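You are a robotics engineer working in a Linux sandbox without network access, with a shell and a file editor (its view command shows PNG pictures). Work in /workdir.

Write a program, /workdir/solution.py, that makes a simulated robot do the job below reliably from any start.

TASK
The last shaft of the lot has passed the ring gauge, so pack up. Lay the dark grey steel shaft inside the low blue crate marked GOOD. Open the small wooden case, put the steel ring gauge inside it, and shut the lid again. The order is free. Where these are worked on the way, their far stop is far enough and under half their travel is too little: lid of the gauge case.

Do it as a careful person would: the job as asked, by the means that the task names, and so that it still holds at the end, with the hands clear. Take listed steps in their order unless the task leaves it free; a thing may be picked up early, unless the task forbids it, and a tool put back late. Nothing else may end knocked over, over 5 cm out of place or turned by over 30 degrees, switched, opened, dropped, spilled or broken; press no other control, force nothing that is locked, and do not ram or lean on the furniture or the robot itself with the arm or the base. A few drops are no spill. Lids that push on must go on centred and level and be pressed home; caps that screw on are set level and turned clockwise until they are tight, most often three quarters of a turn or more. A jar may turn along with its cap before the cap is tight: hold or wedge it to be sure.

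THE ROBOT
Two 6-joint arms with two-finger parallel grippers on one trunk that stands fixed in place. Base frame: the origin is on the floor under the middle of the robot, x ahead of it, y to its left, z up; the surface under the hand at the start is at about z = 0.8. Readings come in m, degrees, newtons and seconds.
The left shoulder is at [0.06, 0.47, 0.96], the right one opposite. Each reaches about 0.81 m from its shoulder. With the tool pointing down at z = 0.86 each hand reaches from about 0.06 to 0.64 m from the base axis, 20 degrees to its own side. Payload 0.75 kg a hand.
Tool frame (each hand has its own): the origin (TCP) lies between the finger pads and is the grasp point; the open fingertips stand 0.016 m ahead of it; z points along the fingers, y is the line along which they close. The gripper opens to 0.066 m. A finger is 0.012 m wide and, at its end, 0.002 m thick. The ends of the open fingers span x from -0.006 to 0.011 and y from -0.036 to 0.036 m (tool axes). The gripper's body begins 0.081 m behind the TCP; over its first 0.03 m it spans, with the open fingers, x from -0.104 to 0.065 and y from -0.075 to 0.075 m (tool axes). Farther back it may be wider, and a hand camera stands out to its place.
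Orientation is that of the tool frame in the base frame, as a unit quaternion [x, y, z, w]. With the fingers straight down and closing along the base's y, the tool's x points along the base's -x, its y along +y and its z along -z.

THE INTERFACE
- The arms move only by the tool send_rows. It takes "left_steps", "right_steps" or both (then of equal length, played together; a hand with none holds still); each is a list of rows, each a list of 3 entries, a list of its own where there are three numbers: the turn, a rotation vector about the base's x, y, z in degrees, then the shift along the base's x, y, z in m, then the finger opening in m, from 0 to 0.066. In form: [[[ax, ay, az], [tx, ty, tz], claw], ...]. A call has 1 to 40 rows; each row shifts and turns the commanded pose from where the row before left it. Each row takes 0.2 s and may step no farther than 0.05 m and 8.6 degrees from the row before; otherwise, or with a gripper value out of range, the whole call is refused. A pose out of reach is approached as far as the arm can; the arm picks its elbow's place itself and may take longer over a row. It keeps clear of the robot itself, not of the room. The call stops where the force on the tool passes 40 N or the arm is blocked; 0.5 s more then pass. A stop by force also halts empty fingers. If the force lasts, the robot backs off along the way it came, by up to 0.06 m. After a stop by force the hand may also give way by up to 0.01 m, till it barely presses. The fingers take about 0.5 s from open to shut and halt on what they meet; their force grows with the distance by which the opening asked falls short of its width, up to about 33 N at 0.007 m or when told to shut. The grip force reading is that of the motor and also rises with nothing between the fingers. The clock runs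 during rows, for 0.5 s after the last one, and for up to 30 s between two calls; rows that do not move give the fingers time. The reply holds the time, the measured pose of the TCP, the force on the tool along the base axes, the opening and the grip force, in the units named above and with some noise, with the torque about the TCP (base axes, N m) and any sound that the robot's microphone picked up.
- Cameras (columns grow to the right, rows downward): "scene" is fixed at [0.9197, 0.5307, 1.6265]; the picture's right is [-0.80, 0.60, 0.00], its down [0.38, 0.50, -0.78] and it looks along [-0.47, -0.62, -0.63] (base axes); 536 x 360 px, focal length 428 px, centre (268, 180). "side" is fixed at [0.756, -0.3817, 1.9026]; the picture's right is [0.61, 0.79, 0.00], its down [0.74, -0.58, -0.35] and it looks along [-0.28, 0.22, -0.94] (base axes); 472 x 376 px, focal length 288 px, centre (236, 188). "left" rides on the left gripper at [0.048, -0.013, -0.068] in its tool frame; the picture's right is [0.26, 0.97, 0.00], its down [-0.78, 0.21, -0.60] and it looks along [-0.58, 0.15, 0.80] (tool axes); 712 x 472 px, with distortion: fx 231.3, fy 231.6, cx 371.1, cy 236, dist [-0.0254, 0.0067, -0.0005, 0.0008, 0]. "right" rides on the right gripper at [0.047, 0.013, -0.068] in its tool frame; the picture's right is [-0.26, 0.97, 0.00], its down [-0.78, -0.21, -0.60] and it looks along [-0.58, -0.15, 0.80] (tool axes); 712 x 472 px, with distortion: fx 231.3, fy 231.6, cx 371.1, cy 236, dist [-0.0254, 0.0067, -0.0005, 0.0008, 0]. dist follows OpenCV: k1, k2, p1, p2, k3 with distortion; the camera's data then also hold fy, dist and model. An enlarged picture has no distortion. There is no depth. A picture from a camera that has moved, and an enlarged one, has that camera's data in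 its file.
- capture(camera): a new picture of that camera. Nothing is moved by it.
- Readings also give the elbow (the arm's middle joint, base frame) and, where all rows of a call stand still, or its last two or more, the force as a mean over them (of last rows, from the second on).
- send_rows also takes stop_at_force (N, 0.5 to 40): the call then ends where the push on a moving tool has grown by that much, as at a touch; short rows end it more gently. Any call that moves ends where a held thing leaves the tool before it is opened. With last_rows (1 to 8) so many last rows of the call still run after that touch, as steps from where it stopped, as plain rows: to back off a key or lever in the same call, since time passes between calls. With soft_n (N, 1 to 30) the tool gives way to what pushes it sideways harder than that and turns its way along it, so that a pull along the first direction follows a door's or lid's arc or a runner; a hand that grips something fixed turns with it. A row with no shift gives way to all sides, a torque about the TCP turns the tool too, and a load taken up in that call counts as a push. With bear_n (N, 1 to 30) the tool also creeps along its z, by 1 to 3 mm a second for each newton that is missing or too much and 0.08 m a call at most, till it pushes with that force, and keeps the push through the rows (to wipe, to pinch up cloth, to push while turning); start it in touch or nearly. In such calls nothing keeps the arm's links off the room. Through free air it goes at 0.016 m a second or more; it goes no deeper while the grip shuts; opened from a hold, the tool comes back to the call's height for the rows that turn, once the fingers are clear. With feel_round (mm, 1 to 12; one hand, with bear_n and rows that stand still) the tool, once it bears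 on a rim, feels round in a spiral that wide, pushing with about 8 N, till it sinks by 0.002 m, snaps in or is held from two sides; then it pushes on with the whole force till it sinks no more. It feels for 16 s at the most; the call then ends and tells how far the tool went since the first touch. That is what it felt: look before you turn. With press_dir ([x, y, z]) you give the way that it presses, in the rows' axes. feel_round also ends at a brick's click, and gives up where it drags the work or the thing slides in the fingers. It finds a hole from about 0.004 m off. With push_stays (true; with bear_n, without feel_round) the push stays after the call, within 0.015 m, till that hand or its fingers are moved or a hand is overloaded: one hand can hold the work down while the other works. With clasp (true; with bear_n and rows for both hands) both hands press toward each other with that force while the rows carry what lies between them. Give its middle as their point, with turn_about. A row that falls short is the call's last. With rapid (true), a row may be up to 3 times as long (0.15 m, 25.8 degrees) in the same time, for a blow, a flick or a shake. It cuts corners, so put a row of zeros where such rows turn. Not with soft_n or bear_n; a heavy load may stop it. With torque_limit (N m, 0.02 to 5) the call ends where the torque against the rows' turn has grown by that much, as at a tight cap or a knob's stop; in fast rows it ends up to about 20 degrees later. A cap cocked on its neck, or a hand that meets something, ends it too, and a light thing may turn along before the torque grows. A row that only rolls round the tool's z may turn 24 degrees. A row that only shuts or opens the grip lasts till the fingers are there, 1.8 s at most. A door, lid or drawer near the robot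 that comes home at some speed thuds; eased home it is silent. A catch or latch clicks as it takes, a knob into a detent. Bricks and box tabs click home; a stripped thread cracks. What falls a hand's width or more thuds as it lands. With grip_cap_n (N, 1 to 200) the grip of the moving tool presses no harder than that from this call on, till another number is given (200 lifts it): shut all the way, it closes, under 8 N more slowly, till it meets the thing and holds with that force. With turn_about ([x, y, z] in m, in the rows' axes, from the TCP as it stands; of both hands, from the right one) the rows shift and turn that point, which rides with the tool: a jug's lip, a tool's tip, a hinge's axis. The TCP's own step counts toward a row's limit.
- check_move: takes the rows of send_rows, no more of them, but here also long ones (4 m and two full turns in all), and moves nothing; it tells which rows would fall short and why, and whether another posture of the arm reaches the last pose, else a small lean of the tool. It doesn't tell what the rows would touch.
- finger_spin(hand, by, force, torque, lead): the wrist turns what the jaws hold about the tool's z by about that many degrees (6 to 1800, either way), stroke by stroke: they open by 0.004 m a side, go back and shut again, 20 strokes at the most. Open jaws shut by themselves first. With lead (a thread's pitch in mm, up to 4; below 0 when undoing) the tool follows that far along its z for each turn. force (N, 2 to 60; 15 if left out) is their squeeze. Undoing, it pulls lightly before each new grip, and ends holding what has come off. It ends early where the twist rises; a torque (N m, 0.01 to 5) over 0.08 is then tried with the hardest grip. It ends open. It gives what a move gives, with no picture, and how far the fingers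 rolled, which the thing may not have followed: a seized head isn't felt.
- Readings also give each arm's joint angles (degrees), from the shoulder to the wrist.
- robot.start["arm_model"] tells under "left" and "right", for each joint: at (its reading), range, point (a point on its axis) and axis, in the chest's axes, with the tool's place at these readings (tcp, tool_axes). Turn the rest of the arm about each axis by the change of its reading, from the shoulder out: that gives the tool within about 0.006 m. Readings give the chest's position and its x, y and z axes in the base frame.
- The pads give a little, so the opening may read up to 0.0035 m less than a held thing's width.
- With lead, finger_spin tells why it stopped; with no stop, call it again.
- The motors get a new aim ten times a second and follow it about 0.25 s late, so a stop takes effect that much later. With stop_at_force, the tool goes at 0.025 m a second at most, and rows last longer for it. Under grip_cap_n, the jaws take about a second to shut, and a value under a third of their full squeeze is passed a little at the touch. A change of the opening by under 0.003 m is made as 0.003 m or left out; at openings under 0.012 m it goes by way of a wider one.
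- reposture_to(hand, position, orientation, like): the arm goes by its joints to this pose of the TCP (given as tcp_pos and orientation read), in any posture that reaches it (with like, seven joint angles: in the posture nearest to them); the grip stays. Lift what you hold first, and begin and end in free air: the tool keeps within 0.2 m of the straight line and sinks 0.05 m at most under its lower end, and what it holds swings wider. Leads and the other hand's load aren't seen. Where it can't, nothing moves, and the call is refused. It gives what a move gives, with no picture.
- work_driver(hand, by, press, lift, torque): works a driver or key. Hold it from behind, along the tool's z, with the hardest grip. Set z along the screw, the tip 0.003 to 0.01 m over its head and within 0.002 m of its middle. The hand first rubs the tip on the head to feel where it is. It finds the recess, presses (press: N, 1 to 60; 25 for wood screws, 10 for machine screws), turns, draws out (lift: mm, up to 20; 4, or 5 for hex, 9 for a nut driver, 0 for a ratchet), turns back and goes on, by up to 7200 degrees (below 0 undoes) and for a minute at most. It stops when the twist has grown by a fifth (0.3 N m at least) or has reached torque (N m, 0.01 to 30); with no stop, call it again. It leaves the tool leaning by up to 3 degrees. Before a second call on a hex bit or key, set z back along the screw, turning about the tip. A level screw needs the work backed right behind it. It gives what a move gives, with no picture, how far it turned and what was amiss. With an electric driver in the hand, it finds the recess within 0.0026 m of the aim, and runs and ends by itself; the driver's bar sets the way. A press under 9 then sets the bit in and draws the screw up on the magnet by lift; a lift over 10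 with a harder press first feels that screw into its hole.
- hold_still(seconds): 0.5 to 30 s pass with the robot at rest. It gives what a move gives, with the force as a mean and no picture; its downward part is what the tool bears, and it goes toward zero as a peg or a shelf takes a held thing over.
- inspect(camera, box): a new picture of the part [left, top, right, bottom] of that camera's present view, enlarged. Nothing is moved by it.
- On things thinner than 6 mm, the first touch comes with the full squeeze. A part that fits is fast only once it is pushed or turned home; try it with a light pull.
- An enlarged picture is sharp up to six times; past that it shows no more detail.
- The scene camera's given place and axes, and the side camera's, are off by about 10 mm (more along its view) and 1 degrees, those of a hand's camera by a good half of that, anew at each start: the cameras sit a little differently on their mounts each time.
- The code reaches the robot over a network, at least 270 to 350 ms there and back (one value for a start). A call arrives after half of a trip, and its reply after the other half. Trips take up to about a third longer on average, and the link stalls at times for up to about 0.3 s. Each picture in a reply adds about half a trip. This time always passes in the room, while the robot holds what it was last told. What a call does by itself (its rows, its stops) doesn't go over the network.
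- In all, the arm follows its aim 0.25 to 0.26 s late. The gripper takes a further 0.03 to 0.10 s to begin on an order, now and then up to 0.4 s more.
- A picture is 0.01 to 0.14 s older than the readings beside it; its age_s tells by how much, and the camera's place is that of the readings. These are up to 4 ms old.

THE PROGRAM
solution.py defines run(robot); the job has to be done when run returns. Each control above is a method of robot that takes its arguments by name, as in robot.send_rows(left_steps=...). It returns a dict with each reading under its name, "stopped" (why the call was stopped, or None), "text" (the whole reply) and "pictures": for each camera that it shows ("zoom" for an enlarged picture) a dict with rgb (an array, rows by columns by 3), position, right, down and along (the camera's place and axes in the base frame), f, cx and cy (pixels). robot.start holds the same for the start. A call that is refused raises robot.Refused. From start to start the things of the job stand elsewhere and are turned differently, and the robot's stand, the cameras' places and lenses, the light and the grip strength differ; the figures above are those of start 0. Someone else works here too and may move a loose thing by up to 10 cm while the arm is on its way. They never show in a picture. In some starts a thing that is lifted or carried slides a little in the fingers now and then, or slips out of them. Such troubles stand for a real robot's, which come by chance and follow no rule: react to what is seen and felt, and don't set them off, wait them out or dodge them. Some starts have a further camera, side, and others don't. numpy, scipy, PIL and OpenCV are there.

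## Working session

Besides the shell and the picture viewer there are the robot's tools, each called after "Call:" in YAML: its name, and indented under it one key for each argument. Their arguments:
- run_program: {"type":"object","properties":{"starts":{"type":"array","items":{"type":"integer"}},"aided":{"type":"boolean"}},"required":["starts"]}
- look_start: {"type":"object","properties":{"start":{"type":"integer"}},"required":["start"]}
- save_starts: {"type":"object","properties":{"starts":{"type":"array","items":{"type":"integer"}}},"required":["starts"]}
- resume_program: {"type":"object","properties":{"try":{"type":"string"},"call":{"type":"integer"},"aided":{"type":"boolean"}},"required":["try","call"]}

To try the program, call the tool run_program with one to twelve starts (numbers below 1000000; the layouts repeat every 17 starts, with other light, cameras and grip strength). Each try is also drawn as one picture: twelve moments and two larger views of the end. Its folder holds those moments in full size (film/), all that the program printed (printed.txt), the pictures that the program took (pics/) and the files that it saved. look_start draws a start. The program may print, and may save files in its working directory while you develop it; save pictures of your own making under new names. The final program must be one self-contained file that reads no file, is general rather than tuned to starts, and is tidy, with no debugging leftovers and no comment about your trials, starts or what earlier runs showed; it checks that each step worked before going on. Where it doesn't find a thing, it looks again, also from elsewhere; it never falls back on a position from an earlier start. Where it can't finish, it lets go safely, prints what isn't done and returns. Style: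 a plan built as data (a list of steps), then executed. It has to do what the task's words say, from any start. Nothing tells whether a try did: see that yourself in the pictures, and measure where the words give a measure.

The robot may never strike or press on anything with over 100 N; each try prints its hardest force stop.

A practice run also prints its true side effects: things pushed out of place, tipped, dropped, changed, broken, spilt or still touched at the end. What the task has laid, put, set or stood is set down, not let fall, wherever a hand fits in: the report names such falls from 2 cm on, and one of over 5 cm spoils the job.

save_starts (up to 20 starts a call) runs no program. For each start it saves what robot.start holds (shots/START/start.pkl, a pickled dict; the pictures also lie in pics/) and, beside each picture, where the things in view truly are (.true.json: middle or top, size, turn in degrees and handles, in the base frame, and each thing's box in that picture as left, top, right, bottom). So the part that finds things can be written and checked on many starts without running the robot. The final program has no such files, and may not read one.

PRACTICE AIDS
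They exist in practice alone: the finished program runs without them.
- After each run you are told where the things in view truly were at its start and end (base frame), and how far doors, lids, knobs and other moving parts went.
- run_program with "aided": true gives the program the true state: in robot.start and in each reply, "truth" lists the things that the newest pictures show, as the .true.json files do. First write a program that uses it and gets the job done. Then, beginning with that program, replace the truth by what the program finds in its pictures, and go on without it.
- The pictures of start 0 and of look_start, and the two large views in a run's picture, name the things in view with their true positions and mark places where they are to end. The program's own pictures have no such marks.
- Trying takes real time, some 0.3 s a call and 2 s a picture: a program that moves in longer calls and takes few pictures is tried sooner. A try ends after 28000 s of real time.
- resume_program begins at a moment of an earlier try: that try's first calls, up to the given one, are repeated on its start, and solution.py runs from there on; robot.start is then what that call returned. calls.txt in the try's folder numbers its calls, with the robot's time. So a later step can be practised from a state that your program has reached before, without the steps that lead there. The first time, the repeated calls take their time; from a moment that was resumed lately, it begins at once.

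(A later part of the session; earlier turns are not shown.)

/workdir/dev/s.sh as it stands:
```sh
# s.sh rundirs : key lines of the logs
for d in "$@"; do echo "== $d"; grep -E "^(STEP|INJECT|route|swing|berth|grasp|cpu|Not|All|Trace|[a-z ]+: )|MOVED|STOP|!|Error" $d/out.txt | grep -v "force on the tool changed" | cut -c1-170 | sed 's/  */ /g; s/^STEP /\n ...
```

```bash
cd /workdir; ls; ls dev dev/p; ls runs | tail -20; bash dev/s.sh runs/028_*
```

```text
__pycache__
dev
pics
runs
shots
solution.py
start0
dev:
a.png
armerr.pkl
armerr.py
b.png
bi.sh
build.sh
cmp.py
crop.py
ed.py
ev.py
exp_base.py
fing.py
gg.py
hyst.py
inject.py
jm.py
keep.py
l.sh
lag.py
lib.py
m_scene0.png
m_scene1.png
m_side0.png
m_side1.png
mont.py
o1.py
o1.txt
o2.txt
p
p_013
p_v1
p_v2
relook.py
replay.py
ringgal.py
rows.txt
rp.py
s.sh
summ.py
sw.py
t1.py
t_b13.py
t_fric.py
t_reach.py
t_reach2.py
t_search.py
tab.py
tail.py
tail_v1.py
v0.py
wr.py

dev/p:
1_geo.py
2_things.py
3_view.py
4_arm.py
5_job.py
024_start218
024_start219
024_start22
025_start209
025_start218
025_start219
025_start22
026_start2
027_start206
027_start207
027_start209
027_start210
027_start211
027_start212
028_start206
028_start207
028_start209
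028_start210
028_start211
028_start212
== runs/028_start206
|look over the bench
lay the shaft in the crate|route 9.4 right 30 0 crate|grasp 1.9 [ 0. 0. 30.]|INJECT move shaf [-49.5 -61.1 27.5 0. 0. 0. ]|lay the shaft in the crate: the shaft has been moved|route 9.6 right 30 0 crate|grasp 1.9 [ 0. 0. 30.]|INJECT drop shaf after 32 rows|berth 8.3 [-26.7 -19.9 15.2] [-40. 30. 30.]|INJECT dropped at [0.7289, -0.3419, 0.93]| MOVED teel shaft [ 581. -333. 912.] -> [ 726. -330. 819.] yaw -41.0 -40.0 t 103.8| t104 c32 r -> [756 -334 845 | -40 30 30] e [-19.5 0.4 64.8] F [-2 0 3] op 0.0 STOP the held thing left the tool|lay the shaft in the crate: the shaft slipped out of the fingers|route 26.1 right 35 0 crate|grasp 19.2 [ 0. 10. 35.]| MOVED teel shaft [ 726. -330. 819.] -> [ 725. -334. 819.] yaw -40.0 -40.0 t 168.3| t168 c55 r -> [726 -328 834 | -39 10 35] e [ -1.9 -1.8 -10.1] F [-27 -8 -2] op 24.0 STOP stopped in row 3 (right hand): the force on the tool passed its limit at 4|lay the shaft in the crate: the right hand did not get there (stopped in row 3 (right hand): the force on the tool passed its limit at 40 N (the readings are from after t|route 24.2 right 35 0 crate|grasp 17.6 [ 0. 10. 35.]| MOVED teel shaft [ 725. -334. 819.] -> [ 704. -362. 819.] yaw -40.0 -44.0 t 234.8|lay the shaft in the crate: the shaft has been moved|route 24.2 right 35 0.02 crate|grasp 17.0 [ 0. 5. 35.]|berth 7.1 [-23.7 16.2 15.5] [ 50. -30. 35.]| MOVED teel shaft [ 703. -360. 830.] -> [ 729. -348. 819.] yaw -44.0 -18.0 t 316.1| t316 c110 r -> [591 -296 915 | 50 -30 35] e [ 71.8 -40.6 8.2] F [-4 -1 -1] op 0.0 STOP stopped in row 16 (right hand): the held thing left the tool; the commanded p|lay the shaft in the crate: the shaft slipped out of the fingers|route 16.5 right 35 0 crate|grasp 10.5 [ 0.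 0. 35.]| MOVED teel shaft [ 729. -348. 819.] -> [ 726. -360. 819.] yaw -18.0 -17.0 t 385.2|berth 6.1 [-26.7 -19.5 15.3] [ 40. -25. 35.]| t397 c141 r -> [587 -333 915 | 41 -25 35] e [139. -15.8 -4.8] F [-35 -9 -7] op 9.0 STOP stopped in row 7 (right hand): the force on the tool passed its limit at 4|lay the shaft in the crate: the right hand did not get there (stopped in row 7 (right hand): the force on the tool passed its limit at 40 N (the readings are from after t|berth 6.1 [-26.7 -19.5 15.3] [ 40. -25. 35.]
open the case|swing 3.4 left [ -0. 104.] [ 0. 0. -4.]|INJECT move case [-17.7 -54.3 -49.4 0. 0. 0. ]|open the case: the case has been moved|swing 3.4 left [ -0. 104.] [ 0. 0. -4.]
put the ring gauge in the case|route 3.2 right -20 0 case|grasp 0.7 [130. 0. -20.]|INJECT drop ring after 22 rows|INJECT dropped at [0.3442, -0.0291, 0.9771]| MOVED ring gauge [ 493. -163. 823.] -> [348. 19. 811.] yaw -96.0 47.0 t 563.4| t563 c204 r -> [274 19 954 | 34 0 12] e [ 59.7 -49.4 3.5] F [ 4 3 -4] op 0.0 STOP the held thing left the tool|put the ring gauge in the case: the ring gauge slipped out of the fingers|route 7.1 left 10 0 case|grasp 6.4 [290. 0. 10.]|put the ring gauge in the case: the ring gauge is not where it was|route 7.1 left 10 0 case|grasp 5.4 [290. 0. 10.]|put the ring gauge in the case: the ring gauge is not where it was|route 7.0 left 10 0 case|grasp 5.3 [290. 0. 10.]|put the ring gauge in the case: the ring gauge is not where it was|route 7.3 left 10 0 case|grasp 5.6 [290. 0. 10.]|put the ring gauge in the case: the ring gauge is not where it was|route 8.1 left 10 0 case|grasp 6.4 [290. 0. 10.]|put the ring gauge in the case: the ring gauge is not where it was|route 6.8 left 10 0 case|grasp 5.2 [290. 0. 10.]|put the ring gauge in the case: the ring gauge is not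 where it was|route 7.1 left 10 0 case|grasp 5.4 [290. 0. 10.]|berth 1.7 [1.1 0. 6.1] [180. 0. 10.]
shut the case|swing 3.3 left [103. 2.] [ 0. 0. -4.]| MOVED ring gauge [331. 34. 811.] -> [339. 32. 811.] yaw -135.0 -135.0 t 942.8| MOVED gauge case [328. 37. 810.] -> [334. 34. 810.] yaw 83.0 83.0 t 942.8| MOVED ring gauge [339. 32. 811.] -> [334. 34. 811.] yaw -134.0 -134.0 t 947.2| MOVED gauge case [334. 34. 810.] -> [330. 36. 810.] yaw 83.0 84.0 t 947.2| MOVED ring gauge [334. 34. 811.] -> [330. 31. 811.] yaw -134.0 -135.0 t 948.7| MOVED gauge case [330. 36. 810.] -> [326. 34. 810.] yaw 84.0 82.0 t 948.7
draw the hands back|All is packed up.|cpu 265|
== runs/028_start207
|look over the bench
lay the shaft in the crate|route 9.0 right 25 0 crate|grasp 1.1 [ 0. 0. 25.]|INJECT move shaf [-79.7 -13.7 -81.2 0. 0. 0. ]|lay the shaft in the crate: the shaft has been moved|route 8.9 right 25 0 crate|grasp 1.1 [ 0. 0. 25.]|INJECT drop shaf after 33 rows|berth 7.7 [-31.9 -9.9 15.1] [-45. 30. 25.]|INJECT shift crat [-56.5 41.7 -29.1 0. 0. 0. ]|lay the shaft in the crate: the crate has been moved|INJECT dropped at [0.5267, -0.3441, 1.0062]| MOVED teel shaft [ 529. -332. 936.] -> [ 488. -382. 805.] yaw 133.0 113.0 t 106.9| t107 c33 r -> [562 -396 990 | 8 0 8] e [-24. 58.7 2.1] F [-10 -3 -6] op 0.0 STOP the held thing left the tool|lay the shaft in the crate: the shaft slipped out of the fingers|lay the shaft in the crate: the shaft is out of reach|lay the shaft in the crate: the shaft is out of reach|route 7.7 right 35 0 crate|grasp 1.8 [ 0. 0. 35.]|lay the shaft in the crate: the shaft has been moved|route 8.4 right 30 0 crate|grasp 1.8 [ 0. 0. 30.]|berth 6.5 [-26.7 0.2 15.2] [ 45. -30. 30.]
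open the case|swing 1.0 left [ 0. 104.] [ 0. 0. -22.]
put the ring gauge in the case|route 6.0 left 40 0 case|grasp 3.3 [310. 0. 40.]|INJECT drop ring after 22 rows|INJECT dropped at [0.3723, 0.1791, 0.9908]| MOVED ring gauge [532. -18. 824.] -> [351. 182. 811.] yaw -58.0 -22.0 t 449.0| t449 c154 l -> [362 195 960 | -12 0 0] e [ 14.3 -15.7 13.3] F [ 13 -14 2] op 0.0 STOP the held thing left the tool|put the ring gauge in the case: the ring gauge slipped out of the fingers|route 2.4 left -10 0 case|grasp 2.1 [210. 0. -10.]|berth 0.3 [7.1 0. 6.1] [ 0. 0. -10.]
shut the case|swing 0.9 left [107.2 2. ] [ 0. 0. -22.]| MOVED gauge case [360. 191. 810.] -> [363. 192. 813.] yaw -72.0 -72.0 t 566.5| MOVED ring gauge [358. 186. 811.] -> [347. 183. 811.] yaw -26.0 -25.0 t 569.6| MOVED gauge case [363. 192. 813.] -> [351. 188. 810.] yaw -72.0 -71.0 t 569.6| MOVED ring gauge [347. 183. 811.] -> [353. 185. 811.] yaw -25.0 -24.0 t 572.6| MOVED gauge case [351. 188. 810.] -> [356. 189. 810.] yaw -71.0 -70.0 t 572.6| MOVED ring gauge [353. 185. 811.] -> [358. 187. 811.] yaw -24.0 -23.0 t 574.0| MOVED gauge case [356. 189. 810.] -> [361. 192. 810.] yaw -70.0 -70.0 t 574.0| MOVED ring gauge [358. 187. 811.] -> [363. 189. 811.] yaw -23.0 -23.0 t 575.5| MOVED gauge case [361. 192. 810.] -> [366. 194. 810.] yaw -70.0 -69.0 t 575.5
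draw the hands back|All is packed up.|cpu 219|
== runs/028_start209
|look over the bench
lay the shaft in the crate|route 3.7 right 10 0 crate|grasp 0.2 [ 0. 0. 10.]|INJECT drop shaf after 34 rows|berth 3.5 [-37.6 0.9 14.7] [-50. 30. 10.]|INJECT shift crat [ 25.8 -69. -57.6 0. 0. 0. ]|lay the shaft in the crate: the crate is not where it was|INJECT dropped at [0.5587, -0.3864, 1.0066]| MOVED teel shaft [ 552. -372. 931.] -> [ 554. -380. 880.] yaw -55.0 -41.0 t 64.2| t64 c22 r -> [572 -403 986 | 7 0 12] e [-12.3 27.1 3.1] F [-17 -1 -6] op 0.0 STOP the held thing left the tool|lay the shaft in the crate: the shaft slipped out of the fingers|route 3.8 right 25 0 crate|grasp 0.9 [ 0. 0. 25.]| MOVED teel shaft [ 554. -380. 880.] -> [ 551. -384. 880.] yaw -41.0 -40.0 t 133.3|berth 3.0 [-37.7 0.9 14.6] [ 50. -15. 25.]| MOVED teel shaft [ 664. -357. 832.] -> [ 664. -357. 819.] yaw 48.0 48.0 t 158.0
open the case|swing 6.1 left [-0. 76.] [180. 0. -25.]|swing 3.4 left [ 78.5 104. ] [180. 0. -61.]
put the ring gauge in the case|route 5.2 left 40 0 case|grasp 3.0 [300. 0. 40.]|INJECT move ring [-43.9 33. 0. 0. 0. 0. ]|put the ring gauge in the case: the ring gauge has been moved|route 5.2 left 40 0 case|grasp 2.7 [300. 0. 40.]|INJECT drop ring after 16 rows|INJECT dropped at [0.4013, 0.0057, 0.9912]| MOVED ring gauge [ 349. -145. 818.] -> [385. 56. 822.] yaw -69.0 132.0 t 342.1| t342 c132 l -> [428 103 959 | -76 0 16] e [-25.5 -96.3 8.3] F [ 12 -16 1] op 0.0 STOP the held thing left the tool|put the ring gauge in the case: the ring gauge slipped out of the fingers|route 1.3 left 20 0 case|grasp inf [ 0. -30. 20.]|put the ring gauge in the case: the ring gauge is out of reach|put the ring gauge in the case: the ring gauge is out of reach|put the ring gauge in the case: the ring gauge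 is out of reach|put the ring gauge in the case: the ring gauge is out of reach|put the ring gauge in the case: the ring gauge is out of reach|put the ring gauge in the case: the ring gauge is out of reach
shut the case|swing 6.6 left [108.6 90. ] [180. 0. -61.]|swing 6.6 left [104.9 90. ] [180. 0. -61.]| MOVED ring gauge [385. 56. 822.] -> [389. 54. 821.] yaw 132.0 132.0 t 739.3|swing 5.4 left [94. 83.] [180. 0. -49.]|swing 2.4 left [83.4 2. ] [180. 0. -31.]| MOVED ring gauge [389. 54. 821.] -> [386. 58. 822.] yaw 134.0 134.0 t 795.6| MOVED gauge case [435. 73. 810.] -> [433. 78. 810.] yaw -135.0 -134.0 t 795.6| MOVED ring gauge [386. 58. 822.] -> [390. 54. 821.] yaw 133.0 134.0 t 800.1| MOVED gauge case [433. 78. 810.] -> [437. 74. 810.] yaw -135.0 -135.0 t 800.1| t802 c317 l -> [400 121 822 | 316 0 31] e [-0.9 -0.6 -1.8] F [ 4 -4 2] op 23.2 STOP stopped in row 3 (left hand): the held thing left the tool; the commanded pose is|swing 0.6 left [15.9 2. ] [180. 0. -19.]| t833 c333 l -> [402 120 819 | 317 0 19] e [-2.1 1.6 -5.5] F [ 4 -5 1] op 21.9 STOP stopped in row 2 (left hand): the held thing left the tool; the commanded pose is|swing 0.6 left [15.2 2. ] [180. 0. -19.]| t858 c347 l -> [404 119 821 | 316 0 19] e [-2.2 1.6 -4.7] F [ 4 -5 2] op 22.4 STOP stopped in row 2 (left hand): the held thing left the tool; the commanded pose is|swing 0.6 left [15. 2.] [180. 0. -19.]| t886 c363 l -> [404 120 820 | 317 0 19] e [-1.8 1.9 -4.4] F [ 5 -4 1] op 22.2 STOP stopped in row 2 (left hand): the held thing left the tool; the commanded pose is|swing 0.6 left [14.8 2. ] [180. 0. -19.]| MOVED gauge case [437. 74. 810.] -> [441. 75. 810.] yaw -134.0 -135.0 t 911.8| t912 c377 l -> [405 119 821 | 317 0 19] e [-2.2 2.7 -6.1] F [ 5 -5 2] op 22.0 STOP stopped in row 2 (left hand): the held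 thing left the tool; the commanded pose is
draw the hands back|Not done: put the ring gauge in the case; shut the case|cpu 177|
== runs/028_start210
|look over the bench
lay the shaft in the crate|route 3.8 right 10 0 crate|grasp 0.2 [ 0. 0. 10.]|INJECT drop shaf after 28 rows|berth 3.7 [-37.6 0.9 14.7] [-50. 30. 10.]|INJECT dropped at [0.5008, -0.3387, 0.9262]| MOVED teel shaft [264. -92. 824.] -> [ 430. -395. 805.] yaw 72.0 -72.0 t 65.6| t66 c20 r -> [542 -359 915 | -51 30 10] e [-30.1 32.6 2.6] F [-13 -2 0] op 0.0 STOP the held thing left the tool|lay the shaft in the crate: the shaft slipped out of the fingers|route 3.9 right 10 0 crate|grasp 0.1 [180. 0. 10.]|berth 3.7 [-37.6 0.9 14.7] [-50. 30. 10.]
open the case|swing 1.8 left [ 0. 104.] [ 0. 0. -13.]|INJECT move case [ 71.3 44.6 -276.2 0. 0. 0. ]|open the case: the case has been moved|swing 1.5 left [ 0. 104.] [ 0. 0. -16.]| MOVED gauge case [344. 173. 810.] -> [345. 169. 812.] yaw 56.0 56.0 t 228.2| MOVED gauge case [345. 169. 812.] -> [341. 170. 810.] yaw 56.0 56.0 t 232.9
put the ring gauge in the case|route 3.7 left 30 0 case|grasp 1.6 [300. 0. 30.]|INJECT move ring [-11.1 78. 0. 0. 0. 0. ]|put the ring gauge in the case: the ring gauge has been moved|route 3.6 left 30 0 case|grasp 1.6 [300. 0. 30.]|INJECT drop ring after 0 rows|INJECT dropped at [0.4111, -0.0882, 0.8596]| MOVED ring gauge [418. -75. 837.] -> [419. -76. 805.] yaw -18.0 -18.0 t 333.2| t333 c124 l -> [275 186 951 | -18 0 16] e [ 130.3 -270.4 -114.5] F [ 1 -1 -8] op 0.0 STOP the held thing left the tool|put the ring gauge in the case: the ring gauge slipped out of the fingers|route 3.7 left 30 0 case|grasp 1.6 [ 0. 0. 30.]|berth 1.9 [ 0.3 -0.4 6.3] [195. 0. 20.]
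shut the case|swing 0.9 left [105.5 2. ] [ 0. 0. -19.]| MOVED ring gauge [345. 168. 811.] -> [353. 164. 811.] yaw -155.0 -154.0 t 480.5| MOVED gauge case [341. 170. 810.] -> [350. 165. 810.] yaw 56.0 57.0 t 480.5| MOVED ring gauge [353. 164. 811.] -> [346. 168. 811.] yaw -155.0 -155.0 t 484.8| MOVED gauge case [350. 165. 810.] -> [343. 169. 810.] yaw 56.0 56.0 t 484.8
draw the hands back|All is packed up.|cpu 117|
== runs/028_start211
|look over the bench
lay the shaft in the crate|route 3.8 right 10 0 crate|grasp 0.2 [ 0. 0. 10.]|INJECT drop shaf after 7 rows|berth 3.7 [-37.6 0.9 14.7] [-50. 30. 10.]|INJECT dropped at [0.4094, -0.2057, 0.9352]| MOVED teel shaft [ 375. -175. 839.] -> [ 409. -205. 842.] yaw 11.0 -3.0 t 60.7| t61 c19 r -> [533 -314 915 | -49 30 10] e [-125.8 114.6 3.7] F [13 10 -1] op 0.0 STOP the held thing left the tool|lay the shaft in the crate: the shaft slipped out of the fingers|route 3.0 right 30 0 crate|grasp 0.3 [180. 0. 30.]|berth 2.9 [-32.4 -9. 14.8] [ 45. -15. 30.]| MOVED teel shaft [ 687. -341. 827.] -> [ 688. -341. 819.] yaw -133.0 -134.0 t 166.1
open the case|swing 1.1 left [ 0. 104.] [ 0. 0. -19.]|INJECT move case [ 3. -65.6 -63.9 0. 0. 0. ]|open the case: the case has been moved|swing 1.1 left [ -0. 104.] [ 0. 0. -19.]| MOVED gauge case [284. 87. 810.] -> [284. 83. 811.] yaw -15.0 -15.0 t 229.7
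put the ring gauge in the case|route 1.1 right 15 0 case|grasp 0.4 [50. 0. 15.]|INJECT drop ring after 20 rows|INJECT dropped at [0.3024, -0.0443, 0.9856]| MOVED ring gauge [414. -25. 821.] -> [306. -59. 805.] yaw -73.0 -24.0 t 288.1| t288 c108 r -> [299 -44 960 | 99 0 0] e [-1.1 2. 6.7] F [12 20 3] op 0.0 STOP the held thing left the tool|put the ring gauge in the case: the ring gauge slipped out of the fingers|route 4.4 left -10 0 case|grasp 1.4 [350. 0. -10.]|berth 0.2 [7.1 0. 6.1] [ 0. 0. -10.]
shut the case|swing 0.9 left [104.9 2. ] [ 0. 0. -19.]| MOVED gauge case [284. 83. 811.] -> [282. 88. 810.] yaw -16.0 -16.0 t 436.8| MOVED ring gauge [281. 80. 811.] -> [283. 86. 811.] yaw 149.0 149.0 t 438.3
draw the hands back|All is packed up.|cpu 109|
== runs/028_start212
|look over the bench
lay the shaft in the crate|route 3.3 right 20 0 crate|grasp 0.7 [ 0. 0. 20.]|INJECT move shaf [ 29.5 -5.9 -282.4 0. 0. 0. ]|lay the shaft in the crate: the shaft has been moved|route 3.3 right 20 0 crate|grasp 0.7 [ 0. 0. 20.]|INJECT drop shaf after 7 rows|berth 2.4 [-37.7 0.3 14.6] [ 50. -20. 20.]|INJECT shift crat [-12.2 -80.6 -10.1 0. 0. 0. ]|INJECT dropped at [0.3263, -0.2538, 0.9318]| MOVED teel shaft [ 287. -215. 839.] -> [ 328. -258. 805.] yaw 77.0 72.0 t 98.4| t98 c29 r -> [523 -459 915 | 46 -20 20] e [-190.8 199.3 -1.1] F [ 4 4 -2] op 0.0 STOP the held thing left the tool|lay the shaft in the crate: the shaft slipped out of the fingers|route 3.3 right 20 0 crate|grasp 0.7 [ 0. 0. 20.]|berth 2.6 [-37.7 0.3 14.6] [ 50. -20. 20.]
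open the case|swing 0.9 left [ 0. 104.] [ 0. 0. -22.]|INJECT move case [-24.8 96.1 167.4 0. 0. 0. ]|open the case: the case has been moved|swing 1.0 left [ 0. 104.] [ 0. 0. -22.]| MOVED gauge case [361. 133. 810.] -> [363. 129. 811.] yaw -16.0 -17.0 t 253.9
put the ring gauge in the case|route 5.0 left 35 0 case|grasp 2.1 [300. 0. 35.]|INJECT move ring [61.4 37.5 0. 0. 0. 0. ]|put the ring gauge in the case: the ring gauge has been moved|route 4.9 left 35 0 case|grasp 2.0 [300. 0. 35.]|INJECT drop ring after 20 rows|INJECT dropped at [0.3823, 0.1537, 0.9895]| MOVED ring gauge [408. -87. 825.] -> [368. 112. 811.] yaw -106.0 -154.0 t 366.4| t366 c133 l -> [378 169 960 | -108 0 0] e [ 3.9 -18.6 11. ] F [ 14 -14 3] op 0.0 STOP the held thing left the tool|put the ring gauge in the case: the ring gauge slipped out of the fingers|route 2.3 left 0 0 case|grasp 1.1 [0. 0. 0.]| MOVED gauge case [363. 129. 811.] -> [367. 130. 810.] yaw -16.0 -16.0 t 432.7|berth 1.2 [7.1 0. 6.1] [ 0. 0. -10.]
shut the case|swing 0.9 left [103.8 2. ] [ 0. 0. -19.]| MOVED ring gauge [366. 125. 814.] -> [364. 118. 811.] yaw -154.0 -154.0 t 483.4| MOVED gauge case [367. 130. 810.] -> [365. 123. 810.] yaw -16.0 -17.0 t 483.4| MOVED ring gauge [364. 118. 811.] -> [364. 125. 811.] yaw -154.0 -154.0 t 488.2| MOVED gauge case [365. 123. 810.] -> [365. 130. 810.] yaw -16.0 -16.0 t 488.2
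draw the hands back|All is packed up.|cpu 130|
```

```bash
cd /workdir; cat dev/p/1_geo.py dev/p/2_things.py
```

```text
"""Pack up the inspection bench: the shaft into the GOOD crate, the ring gauge into its case.

Things are found by their colour and measured by fitting their outlines in the hand cameras'
pictures. Each fit also refines an estimate of how far the arm truly is from its readings.
Poses are 4 x 4 matrices in the base frame; lengths are in metres, angles in radians.
"""
from contextlib import suppress
from dataclasses import dataclass
from functools import cache
from itertools import product
from typing import Callable

import cv2
import numpy as np
from scipy.ndimage import gaussian_filter1d, map_coordinates
from scipy.spatial.transform import Rotation

DEG = np.pi / 180
UP = np.array([0.0, 0.0, 1.0])
BENCH = 0.80                                # height of the bench
WORK_AREA = ((0.12, -0.60), (0.68, 0.55))   # the part of the bench that the hands can reach


class Trouble(Exception):
    """A step did not go as planned."""


class Missing(Trouble):
    """A thing is nowhere to be seen."""


# ---------------------------------------------------------------- geometry

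def frame(position=(0, 0, 0), turn=(0, 0, 0)):
    """A pose from a position and a rotation vector or matrix."""
    pose = np.eye(4)
    pose[:3, :3] = turn if np.ndim(turn) == 2 else cv2.Rodrigues(np.array(turn, float))[0]
    pose[:3, 3] = position
    return pose


def placed(pose, points):
    """Points given in a frame, in the frame's parent."""
    return np.asarray(points) @ pose[:3, :3].T + pose[:3, 3]


def local(pose, points):
    """Points given in a frame's parent, in the frame."""
    return (np.asarray(points) - pose[:3, 3]) @ pose[:3, :3]


def shifted(pose, change):
    """The pose shifted by change[:3] and turned about its own origin by change[3:]."""
    return frame(pose[:3, 3] + change[:3], frame(turn=change[3:])[:3, :3] @ pose[:3, :3])


def difference(goal, pose):
    """The change that takes pose to goal."""
    turn = Rotation.from_matrix(goal[:3, :3] @ pose[:3, :3].T).as_rotvec()
    return np.r_[goal[:3, 3] - pose[:3, 3], turn]


def wrapped(angle, period=2 * np.pi):
    return (angle + period / 2) % period - period / 2


def grid(*axes):
    """All combinations of the given values, one to a row."""
    return np.stack(np.meshgrid(*axes, indexing="ij"), -1).reshape(-1, len(axes)).astype(float)


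def box(low, high):
    return grid(*zip(low, high))


def circle(radius, count, height=0.0):
    angle = np.arange(count) * 2 * np.pi / count
    return np.c_[radius * np.cos(angle), radius * np.sin(angle), np.full(count, height)]


def box_edges(low, high, spacing=0.012):
    """Points along the twelve edges of a box."""
    points = []
    for axis in range(3):
        values = list(zip(low, high))
        count = int(np.ceil((high[axis] - low[axis]) / spacing)) + 1
        values[axis] = np.linspace(low[axis], high[axis], count)
        points.append(grid(*values))
    return np.unique(np.vstack(points), axis=0)


def clearance(points, obstacles):
    """The distance of each point from the nearest of some boxes (pose, low, high); < 0 inside."""
    least = np.ones(points.shape[:-1])
    for pose, low, high in obstacles:
        inner = local(pose, points)
        out = np.maximum(np.array(low) - inner, inner - np.array(high))
        least = np.minimum(least, np.linalg.norm(np.maximum(out, 0), axis=-1) + np.minimum(out.max(-1), 0))
    return least


# ---------------------------------------------------------------- the things on the bench
# A thing's state is (x, y, yaw, lid angle, rise, tilt); the last three are its posture. Its frame
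# lies under its middle, raised off the bench by the rise and with its x axis tilted up.

YAW, LID, RISE, TILT = range(2, 6)
SHAFT_LENGTH, SHAFT_RADIUS = 0.25, 0.005
RING_RADIUS, RING_HEIGHT = 0.016, 0.010
CRATE_OUTER, CRATE_INNER = (0.205, 0.150), (0.185, 0.130)   # half sizes
CRATE_FLOOR, CRATE_RIM = 0.014, 0.075
CASE_INNER, CASE_FLOOR = (0.037, 0.062), 0.006
CASE_BODY = ((-0.045, -0.07, 0.0), (0.045, 0.07, 0.02))     # x points from the hinge to the tab
CASE_LID = ((-0.045, -0.07, 0.02), (0.045, 0.07, 0.028))
CASE_TAB = ((0.045, -0.014, 0.022), (0.060, 0.014, 0.0245))
HINGE = np.array([-0.045, 0.0, 0.02])
LID_SHUT, LID_OPEN = 0.0, 104 * DEG
STAND_PLATE = ((-0.08, -0.11, 0.0), (0.08, 0.11, 0.022))
STAND_BLOCKS = ((-0.06, -0.09, 0.0), (0.065, 0.09, 0.11))
STAND_DIAL = ((-0.05, -0.035, 0.0), (0.065, 0.035, 0.175))


@dataclass(frozen=True, eq=False)
class Thing:
    name: str
    colour: str         # the kind of colour that marks it
    height: float
    marks: Callable     # lid angle -> points that show its colour, and groups of points beside it
    parts: Callable     # lid angle -> the corners of its convex parts
    solids: Callable    # lid angle -> boxes (pose, low, high) to keep clear of
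    slack: float        # how far its true outline may be from its parts
    yaws: np.ndarray    # the turns at which it is sought, from where it was
    cell: float         # the spacing at which it is sought
    sight: float        # how far back the hand stands to see all of it
    area: tuple = WORK_AREA
    skirt: float = -1.0         # below this height it mirrors the bench, and its outline is of no use
    play: tuple = (0, 0, 0)     # how unsure its posture is, once it has fallen or its lid was worked
    postures: tuple = ()        # those in which it is then sought, besides flat and shut


def stance(state):
    return frame((state[0], state[1], BENCH + state[RISE]), (0, 0, state[YAW])) @ frame(turn=(0, -state[TILT], 0))


def swing(angle):
    """How the lid's frame lies in the case's when it is open by this angle."""
    return frame(HINGE, (0, -angle, 0)) @ frame(-HINGE)


def sides(half_x, half_y, height):
    """Four rows of points along the sides of a rectangle."""
    xs, ys = np.linspace(-0.85, 0.85, 6) * half_x, np.linspace(-0.85, 0.85, 6) * half_y
    return ([grid([side * half_x], ys, [height]) for side in (-1, 1)]
            + [grid(xs, [side * half_y], [height]) for side in (-1, 1)])


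def fixed_boxes(*boxes):
    return lambda _: [(np.eye(4), low, high) for low, high in boxes]


def walls(outer, inner, height):
    (x, y), (inner_x, inner_y) = outer, inner
    return [((-x, -y, 0), (-inner_x, y, height)), ((inner_x, -y, 0), (x, y, height)),
            ((-x, -y, 0), (x, -inner_y, height)), ((-x, inner_y, 0), (x, y, height))]


def shaft_marks(_):
    along = np.linspace(-0.12, 0.12, 17)
    return grid(along, [0], [SHAFT_RADIUS]), [grid(along, [side * 0.013], [0]) for side in (-1, 1)]


def shaft_parts(_):
    ends = [circle(0.0048, 12, side * SHAFT_LENGTH / 2) for side in (-1, 1)]
    return [np.vstack(ends)[:, [2, 0, 1]] + SHAFT_RADIUS * UP]


def ring_marks(_):
    inside = np.vstack([circle(0.009, 8, RING_HEIGHT), circle(0.013, 12, RING_HEIGHT / 2)])
    return inside, [np.roll(circle(0.024, 24), 3 * k, 0)[:12] for k in range(8)]


def ring_parts(_):
    return [np.vstack([circle(RING_RADIUS, 48, height) for height in (0.0005, 0.0095)])]


def crate_marks(_):
    return np.vstack(sides(0.195, 0.14, CRATE_RIM) + sides(0.195, 0.14, 0.005)), sides(0.225, 0.17, 0)


def crate_parts(_, radius=0.015):
    x, y = np.array(CRATE_OUTER) - radius
    foot = grid((-x, x), (-y, y), [0.002])[:, None] + circle(radius - 0.003, 12)
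    rim = grid((-x, x), (-y, y), [CRATE_RIM])[:, None] + circle(radius, 12)
    return [np.reshape([foot, rim], (-1, 3))]


def case_marks(angle):
    inside = np.vstack(sides(0.04, 0.065, 0.002) + [placed(swing(angle), row) for row in sides(0.04, 0.065, 0.028)])
    around = sides(0.056, 0.081, 0)
    return inside, around if angle < 20 * DEG else around[1:2]


def case_parts(angle):
    return [box(*CASE_BODY), placed(swing(angle), box(*CASE_LID)), placed(swing(angle), box(*CASE_TAB))]


def case_solids(angle):
    body = [(np.eye(4), *wall) for wall in walls(CASE_BODY[1][:2], CASE_INNER, CASE_BODY[1][2])]
    return body + [(swing(angle), *CASE_LID), (swing(angle), *CASE_TAB)]


def stand_marks(_):
    return np.vstack(sides(0.072, 0.102, 0.02)), [np.vstack(sides(0.095, 0.125, 0))]


SHAFT = Thing("shaft", "steel", 2 * SHAFT_RADIUS, shaft_marks, shaft_parts,
              fixed_boxes(((-0.125, -0.005, 0), (0.125, 0.005, 0.01))),
              slack=0.0008, yaws=np.arange(-90, 90, 1.5) * DEG, cell=0.002, sight=0.17,
              play=(0, 0.03, 15 * DEG), postures=((0, CRATE_RIM, 0), (0, 0.05, 20 * DEG), (0, 0.05, -20 * DEG)))
RING = Thing("ring gauge", "steel", RING_HEIGHT, ring_marks, ring_parts,
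             fixed_boxes(((-0.015, -0.015, 0), (0.015, 0.015, 0.01))),
             slack=0.0005, yaws=np.zeros(1), cell=0.0015, sight=0.13, skirt=0.009, play=(0, 0.008, 0))
CRATE = Thing("crate", "blue", CRATE_RIM, crate_marks, crate_parts,
              fixed_boxes(*walls(CRATE_OUTER, CRATE_INNER, CRATE_RIM)),
              slack=0.003, yaws=np.arange(-45, 46, 3) * DEG, cell=0.005, sight=0.22,
              area=((0.5, -0.7), (1.0, 0.3)))
CASE = Thing("case", "wood", CASE_LID[1][2], case_marks, case_parts, case_solids,
             slack=0.0004, yaws=np.arange(-90, 90, 4) * DEG, cell=0.003, sight=0.16,
             play=(8 * DEG, 0, 0), postures=((LID_OPEN, 0, 0), (75 * DEG, 0, 0), (40 * DEG, 0, 0)))
STAND = Thing("dial stand", "grey", STAND_PLATE[1][2], stand_marks, lambda _: [box(*STAND_PLATE)],
              fixed_boxes(STAND_PLATE, STAND_BLOCKS, STAND_DIAL),
              slack=0.003, yaws=np.arange(-10, 11, 5) * DEG, cell=0.004, sight=0.2,
              area=((0.5, -0.3), (0.8, 0.4)))
THINGS = (SHAFT, RING, CASE, CRATE, STAND)
INSIDES = {CRATE: (CRATE_INNER, CRATE_FLOOR), CASE: (CASE_INNER, CASE_FLOOR)}
```

```bash
cd /workdir; cat dev/p/3_view.py
```

```text
# ---------------------------------------------------------------- pictures
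# A hand's frame is the tool frame moved to the middle of the fingertips.

TIPS = frame((0.003, 0.0, 0.016))


def finger_outline(opening, side, length=0.02):
    """The corners of a fingertip's outline as its hand's camera sees it, in the hand's frame."""
    half, end = opening / 2, -0.003
    corners = np.array([[0.005 + 0.198 * length, half + 0.002 + 0.436 * length, end - length],
                        [0.005, half + 0.002, end], [0.005, half, end], [-0.005, half, end],
                        [-0.005 - 0.358 * length, half + 0.098 * length, end - length]])
    return corners * (1, side, 1)


def sample(image, pixels, outside=0.0):
    return map_coordinates(image, [pixels[..., 1], pixels[..., 0]], order=1, cval=outside)


def ramp(value, zero, one):
    return np.clip((value - zero) / (one - zero), 0, 1)


def camera_pose(picture):
    axes = np.array([picture["right"], picture["down"], picture["along"]]).T
    return frame(picture["position"], Rotation.from_matrix(axes).as_matrix())


class View:
    """A picture and the pose of its camera."""

    def __init__(self, picture, camera):
        self.lens, self.camera = picture, camera
        self.rgb = cv2.GaussianBlur(picture["rgb"].astype(np.float32), (0, 0), 0.6)
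        self.clear = np.ones(self.rgb.shape[:2], np.float32)

    def pixels(self, points, camera=None):
        return self.project(local(self.camera if camera is None else camera, points))

    def project(self, points):
        """The pixels of points given in the camera's frame."""
        x, y, z = np.moveaxis(points, -1, 0)
        x, y = (np.where(z > 1e-3, np.clip(v / np.maximum(z, 1e-3), -3, 3), 3) for v in (x, y))
        k1, k2, p1, p2, k3 = self.lens.get("dist", np.zeros(5))
        r = x * x + y * y
        scale = 1 + r * (k1 + r * (k2 + r * k3))
        u = x * scale + 2 * p1 * x * y + p2 * (r + 2 * x * x)
        v = y * scale + p1 * (r + 2 * y * y) + 2 * p2 * x * y
        return np.stack([u * self.lens["f"] + self.lens["cx"] - 0.5,
                         v * self.lens.get("fy", self.lens["f"]) + self.lens["cy"] - 0.5], -1)

    def hide(self, outline):
        """Take no notice of a convex patch of the picture."""
        hull = cv2.convexHull(outline.round().astype(np.int32))
        cv2.fillPoly(self.clear, [hull], 0)
        cv2.polylines(self.clear, [hull], True, 0, 9)

    def hide_fingers(self, hand, opening):
        for side in (-1, 1):
            outline = self.pixels(placed(hand, finger_outline(opening, side)))
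            outline[0] += 30 * (outline[0] - outline[1])
            outline[4] += 30 * (outline[4] - outline[3])
            self.hide(outline)

    def evidence(self, colour):
        """For each pixel, from 0 to 1, how well it has this kind of colour."""
        red, green, blue = np.moveaxis(self.rgb, -1, 0)
        greenness = (green - red) / (np.maximum(green, red) + 10)
        on_bench = (greenness > 0.15) & (green > blue + 3)
        bench = np.median(greenness[on_bench]) if on_bench.mean() > 0.02 else 0.4
        is_blue = ramp(blue - red, 42, 75) * ramp(blue - green, -20, -4)
        yellowness = (green - blue) / (green + 10)
        glare = 0.15 * ramp(red, 215, 235) * ramp(yellowness, 0.07, 0.12)   # overexposed wood is pale yellow
        is_wood = (ramp(glare - greenness, 0.03, 0.12) * ramp(yellowness, 0.02, 0.12)
                   * ramp(green / (red + 1), 0.3, 0.42) * ramp(blue / (green + 1), 0.15, 0.3))
        pale = ramp(greenness / bench, 0.8, 0.45) * ramp(greenness, -0.25, -0.12) * (1 - is_wood)
        return {"blue": is_blue, "wood": is_wood, "steel": pale, "grey": pale * (1 - is_blue)}[colour]

    def contrast(self, colour):
        """A picture that is darker on a thing of this colour than around it."""
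        if colour == "blue":
            return -60 * self.evidence(colour)
        greenness = self.rgb[..., 1] - self.rgb[..., 0]
        return greenness if colour == "wood" else np.abs(greenness)

    def patch(self, corners):
        """The pixels that span a convex part, whose corners are given in the camera's frame."""
        points = np.linspace(corners[:, None], corners[None], 8).reshape(-1, 3)
        return self.project(points[points[:, 2] > 0.01])

    def explained(self, colour, parts):
        """How much of a colour in and around some convex parts, given in the camera's frame, lies in them."""
        outside = np.ones(self.clear.shape, np.uint8)
        for patch in filter(len, map(self.patch, parts)):
            cv2.fillPoly(outside, [cv2.convexHull(patch.round().astype(np.int32))], 0)
        away, weight = cv2.distanceTransform(outside, cv2.DIST_L2, 3), self.evidence(colour) * self.clear
        return weight[away < 4].sum() / (weight[away < 80].sum() + 1)

    def from_above(self, image, xs, ys, height, unknown):
        """The image as it falls on a grid of places at one height."""
        pixels = self.pixels(grid(xs, ys, [height]))
        seen = sample(self.clear, pixels)
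        values = seen * sample(image, pixels) + (1 - seen) * unknown
        return values.reshape(len(xs), len(ys)).astype(np.float32)


def search(view, thing, area, like):
    """How well a thing, lying like in some state, matches the picture at best in an area, and its state there."""
    cell, evidence, (inside, beside) = thing.cell, view.evidence(thing.colour), thing.marks(like[LID])
    pad = int(np.linalg.norm(np.vstack([inside, *beside])[:, :2], axis=1).max() / cell) + 2
    counts = [int((high - low) / cell) + 1 for low, high in zip(*area)]
    xs, ys = (low + cell * np.arange(-pad, count + pad) for low, count in zip(area[0], counts))
    layers = {}

    def mean_at(points, yaw):
        total = np.zeros(counts, np.float32)
        for x, y, height in placed(stance(np.r_[0, 0, yaw, like[LID:]]), points):
            height = round(height, 3)
            if height not in layers:
                layers[height] = view.from_above(evidence, xs, ys, height, 0.35)
            i, j = pad + round(x / cell), pad + round(y / cell)
            total += layers[height][i:i + counts[0], j:j + counts[1]]
        return total / len(points)

    best = (-1.0, None)
    for yaw in like[YAW] + thing.yaws:
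        around = [np.minimum(mean_at(group, yaw), mean_at(group + thing.height * UP, yaw)) for group in beside]
        scores = mean_at(inside, yaw) - (np.max(around, 0) + np.mean(around, 0)) / 2
        scores = cv2.GaussianBlur(scores, (0, 0), 0.6)
        i, j = np.unravel_index(np.argmax(scores), counts)
        if scores[i, j] > best[0]:
            best = (float(scores[i, j]), np.r_[xs[pad + i], ys[pad + j], yaw, like[LID:]])
    return best


def flattened(rays):
    """A projection that shows all of some rays: it looks along the axis of a narrow cone round them."""
    units, axis = rays / np.linalg.norm(rays, axis=1)[:, None], -UP
    for step in range(2, 30):
        axis = axis + (units[np.argmin(units @ axis)] - axis) / step
    axes = np.linalg.svd(axis[None])[2]
    return lambda rays: (rays @ axes[1:].T / np.maximum(np.abs(rays @ axes[:1].T), 1e-3)).astype(np.float32)


def silhouette(parts, eye):
    """Points spread evenly over the outline of convex parts, as seen from an eye. For each point it
    gives itself, one a little farther along and one inside its part, as weights of the corners."""
    rays, firsts = np.vstack(parts) - eye, np.cumsum([0] + [len(part) for part in parts])
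    flat, corner, lengths, rows = flattened(rays), np.eye(len(rays)), np.linalg.norm(rays, axis=1), []
    hulls = [first + cv2.convexHull(flat(part - eye), returnPoints=False)[:, 0] for first, part in zip(firsts, parts)]
    for hull, first, last in zip(hulls, firsts, firsts[1:]):
        others = [flat(rays[other]) for other in hulls if other is not hull]
        for a, b in zip(hull, np.roll(hull, 1)):
            angle = np.arccos(min(rays[a] @ rays[b] / (lengths[a] * lengths[b]), 1 - 1e-9))
            count = int(angle / 0.018) + 1
            sines = np.sin(angle * (np.arange(count) + 0.5) / count)
            for share in lengths[a] * sines / (lengths[a] * sines + lengths[b] * sines[::-1]):
                along = corner[b] - corner[a]
                point = corner[a] + share * along
                spot = flat(point @ rays).tolist()
                if all(cv2.pointPolygonTest(other, spot, True) < -0.004 for other in others):
                    rows.append((point, point + 0.02 * along, point + 0.02 * (corner[first:last].mean(0) - point)))
    return np.swapaxes(rows, 0, 1)


def find_edges(view, contrast, pixels, widths):
    """The strongest rise of contrast across an outline, within some width of each of its points.

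    Returns the edges' places, the outward normals, which points are in view and which of
    those have an edge."""
    spots, ahead, inner = pixels
    normals = (ahead - spots)[:, ::-1] * (1, -1)
    normals *= (np.sign(((spots - inner) * normals).sum(1)) / (np.linalg.norm(normals, axis=1) + 1e-9))[:, None]
    steps = np.arange(-np.ceil(widths.max()) - 2, np.ceil(widths.max()) + 2.1, 0.5)
    line = spots[:, None] + steps[:, None] * normals[:, None]
    clear = sample(view.clear, line) > 0.99
    rise = 2 * gaussian_filter1d(sample(contrast, line), 2.0, axis=1, order=1, mode="nearest")
    rise *= cv2.erode(clear.astype(np.uint8), np.ones((1, 7), np.uint8))
    away = np.abs(steps) / widths[:, None]
    peak = np.argmax(np.where(away <= 1, rise * np.exp(-0.5 * away ** 2), -np.inf), axis=1)
    before, top, after = (rise[np.arange(len(peak)), peak + k] for k in (-1, 0, 1))
    offset = steps[peak] + np.clip(0.25 * (before - after) / np.minimum(before - 2 * top + after, -1e-6), -0.5, 0.5)
    in_view = clear[:, np.abs(steps) <= 2].all(1)
    return spots + offset[:, None] * normals, normals, in_view, in_view & (top > 2.5)


def slopes_of(function, values):
    here = function(values)
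    return np.stack([(function(values + 1e-5 * unit) - here) / 1e-5 for unit in np.eye(len(values))], -1)


def robust_fit(misses, values, prior, sigma):
    """Least squares with a Gaussian prior (mean, covariance), discounting large misses.

    Returns the values and their covariance."""
    mean, firmness = prior[0], np.linalg.inv(prior[1])
    for _ in range(3):
        miss, slopes = misses(values), slopes_of(misses, values)
        share = min(1.0, 25 / len(miss))    # neighbouring edge points err alike
        weights = share / sigma ** 2 / (1 + (miss / (2 * sigma)) ** 2) ** 2
        curvature = slopes.T @ (weights[:, None] * slopes) + firmness
        values = values - np.linalg.solve(curvature, slopes.T @ (weights * miss) + firmness @ (values - mean))
    return values, np.linalg.inv(curvature)


def fit_outline(view, contrast, outline, locate, prior, slack, widest=30):
    """Pull a modelled outline onto the picture's edges, searching less widely each round.

    outline(values) gives weights as silhouette does, locate(values, weights) their points in the
    camera's frame; the last value is how much wider than modelled the thing appears. Returns the
    values, their covariance, and the share of the visible outline that lies on edges."""
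    values, points = prior[0], outline(prior[0])[0]
    slopes = slopes_of(lambda trial: locate(trial, points), values)[:, :2]
    doubt = np.sqrt(np.median(((slopes @ prior[1]) * slopes).sum((1, 2))))
    for progress in np.linspace(0, 1, 6):
        weights = outline(values)
        points = locate(values, weights)
        scales = view.lens["f"] / np.linalg.norm(points[0], axis=1)
        sigmas = np.maximum(slack * scales, 0.4)
        widths = np.clip(2 * doubt * scales, 4, widest) ** (1 - progress) * np.maximum(1.5 * sigmas, 2) ** progress
        edges, normals, in_view, found = find_edges(view, contrast, view.project(points), widths)
        if found.sum() < 12:
            return *prior, 0.0

        def misses(trial, spots=weights[0][found], edges=edges[found], normals=normals[found], sigmas=sigmas[found]):
            return ((view.project(locate(trial, spots)) - edges) * normals).sum(1) + trial[-1] * sigmas

        values, covariance = robust_fit(misses, values, prior, np.maximum(sigmas, widths / 3)[found])
    return values, covariance, (np.abs(misses(values)) < 1 + sigmas[found]).sum() / in_view.sum()


def fit_mount(view, nominal, opening):
    """Where a hand's camera truly sits in the hand's frame, from the fingertips that it shows."""
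    rows = []
    for side in (-1, 1):
        corners = finger_outline(opening, side)
        for a, b, count in ((0, 1, 14), (2, 3, 8), (3, 4, 14)):
            along = corners[b] - corners[a]
            for point in corners[a] + np.linspace(0.1, 0.9, count)[:, None] * along:
                rows.append((point, point + 0.02 * along, point + 0.02 * (corners.mean(0) - point)))
    points, brightness = np.swapaxes(rows, 0, 1), view.rgb.max(2)
    normals = find_edges(view, brightness, view.pixels(points, nominal), np.full(len(rows), 2.0))[1]
    shifts = grid(*[np.arange(-0.016, 0.0161, 0.001)] * 2, np.arange(-0.016, 0.0161, 0.002))
    spots = view.pixels(points[0] - shifts[:, None], nominal)
    rises = sample(brightness, spots + 3 * normals) - sample(brightness, spots - 3 * normals)
    shift = shifts[np.argmax(np.clip(rises, -40, 40).sum(1))]
    prior = (np.r_[shift, np.zeros(4)], np.diag(np.square([0.005] * 3 + [0.4 * DEG] * 3 + [0.5])))
    values, _, share = fit_outline(
        view, brightness, lambda _: points,
        lambda trial, spots: local(shifted(nominal, trial[:6]), spots), prior, 0.0, widest=5)
    return shifted(nominal, values[:6]), share
```

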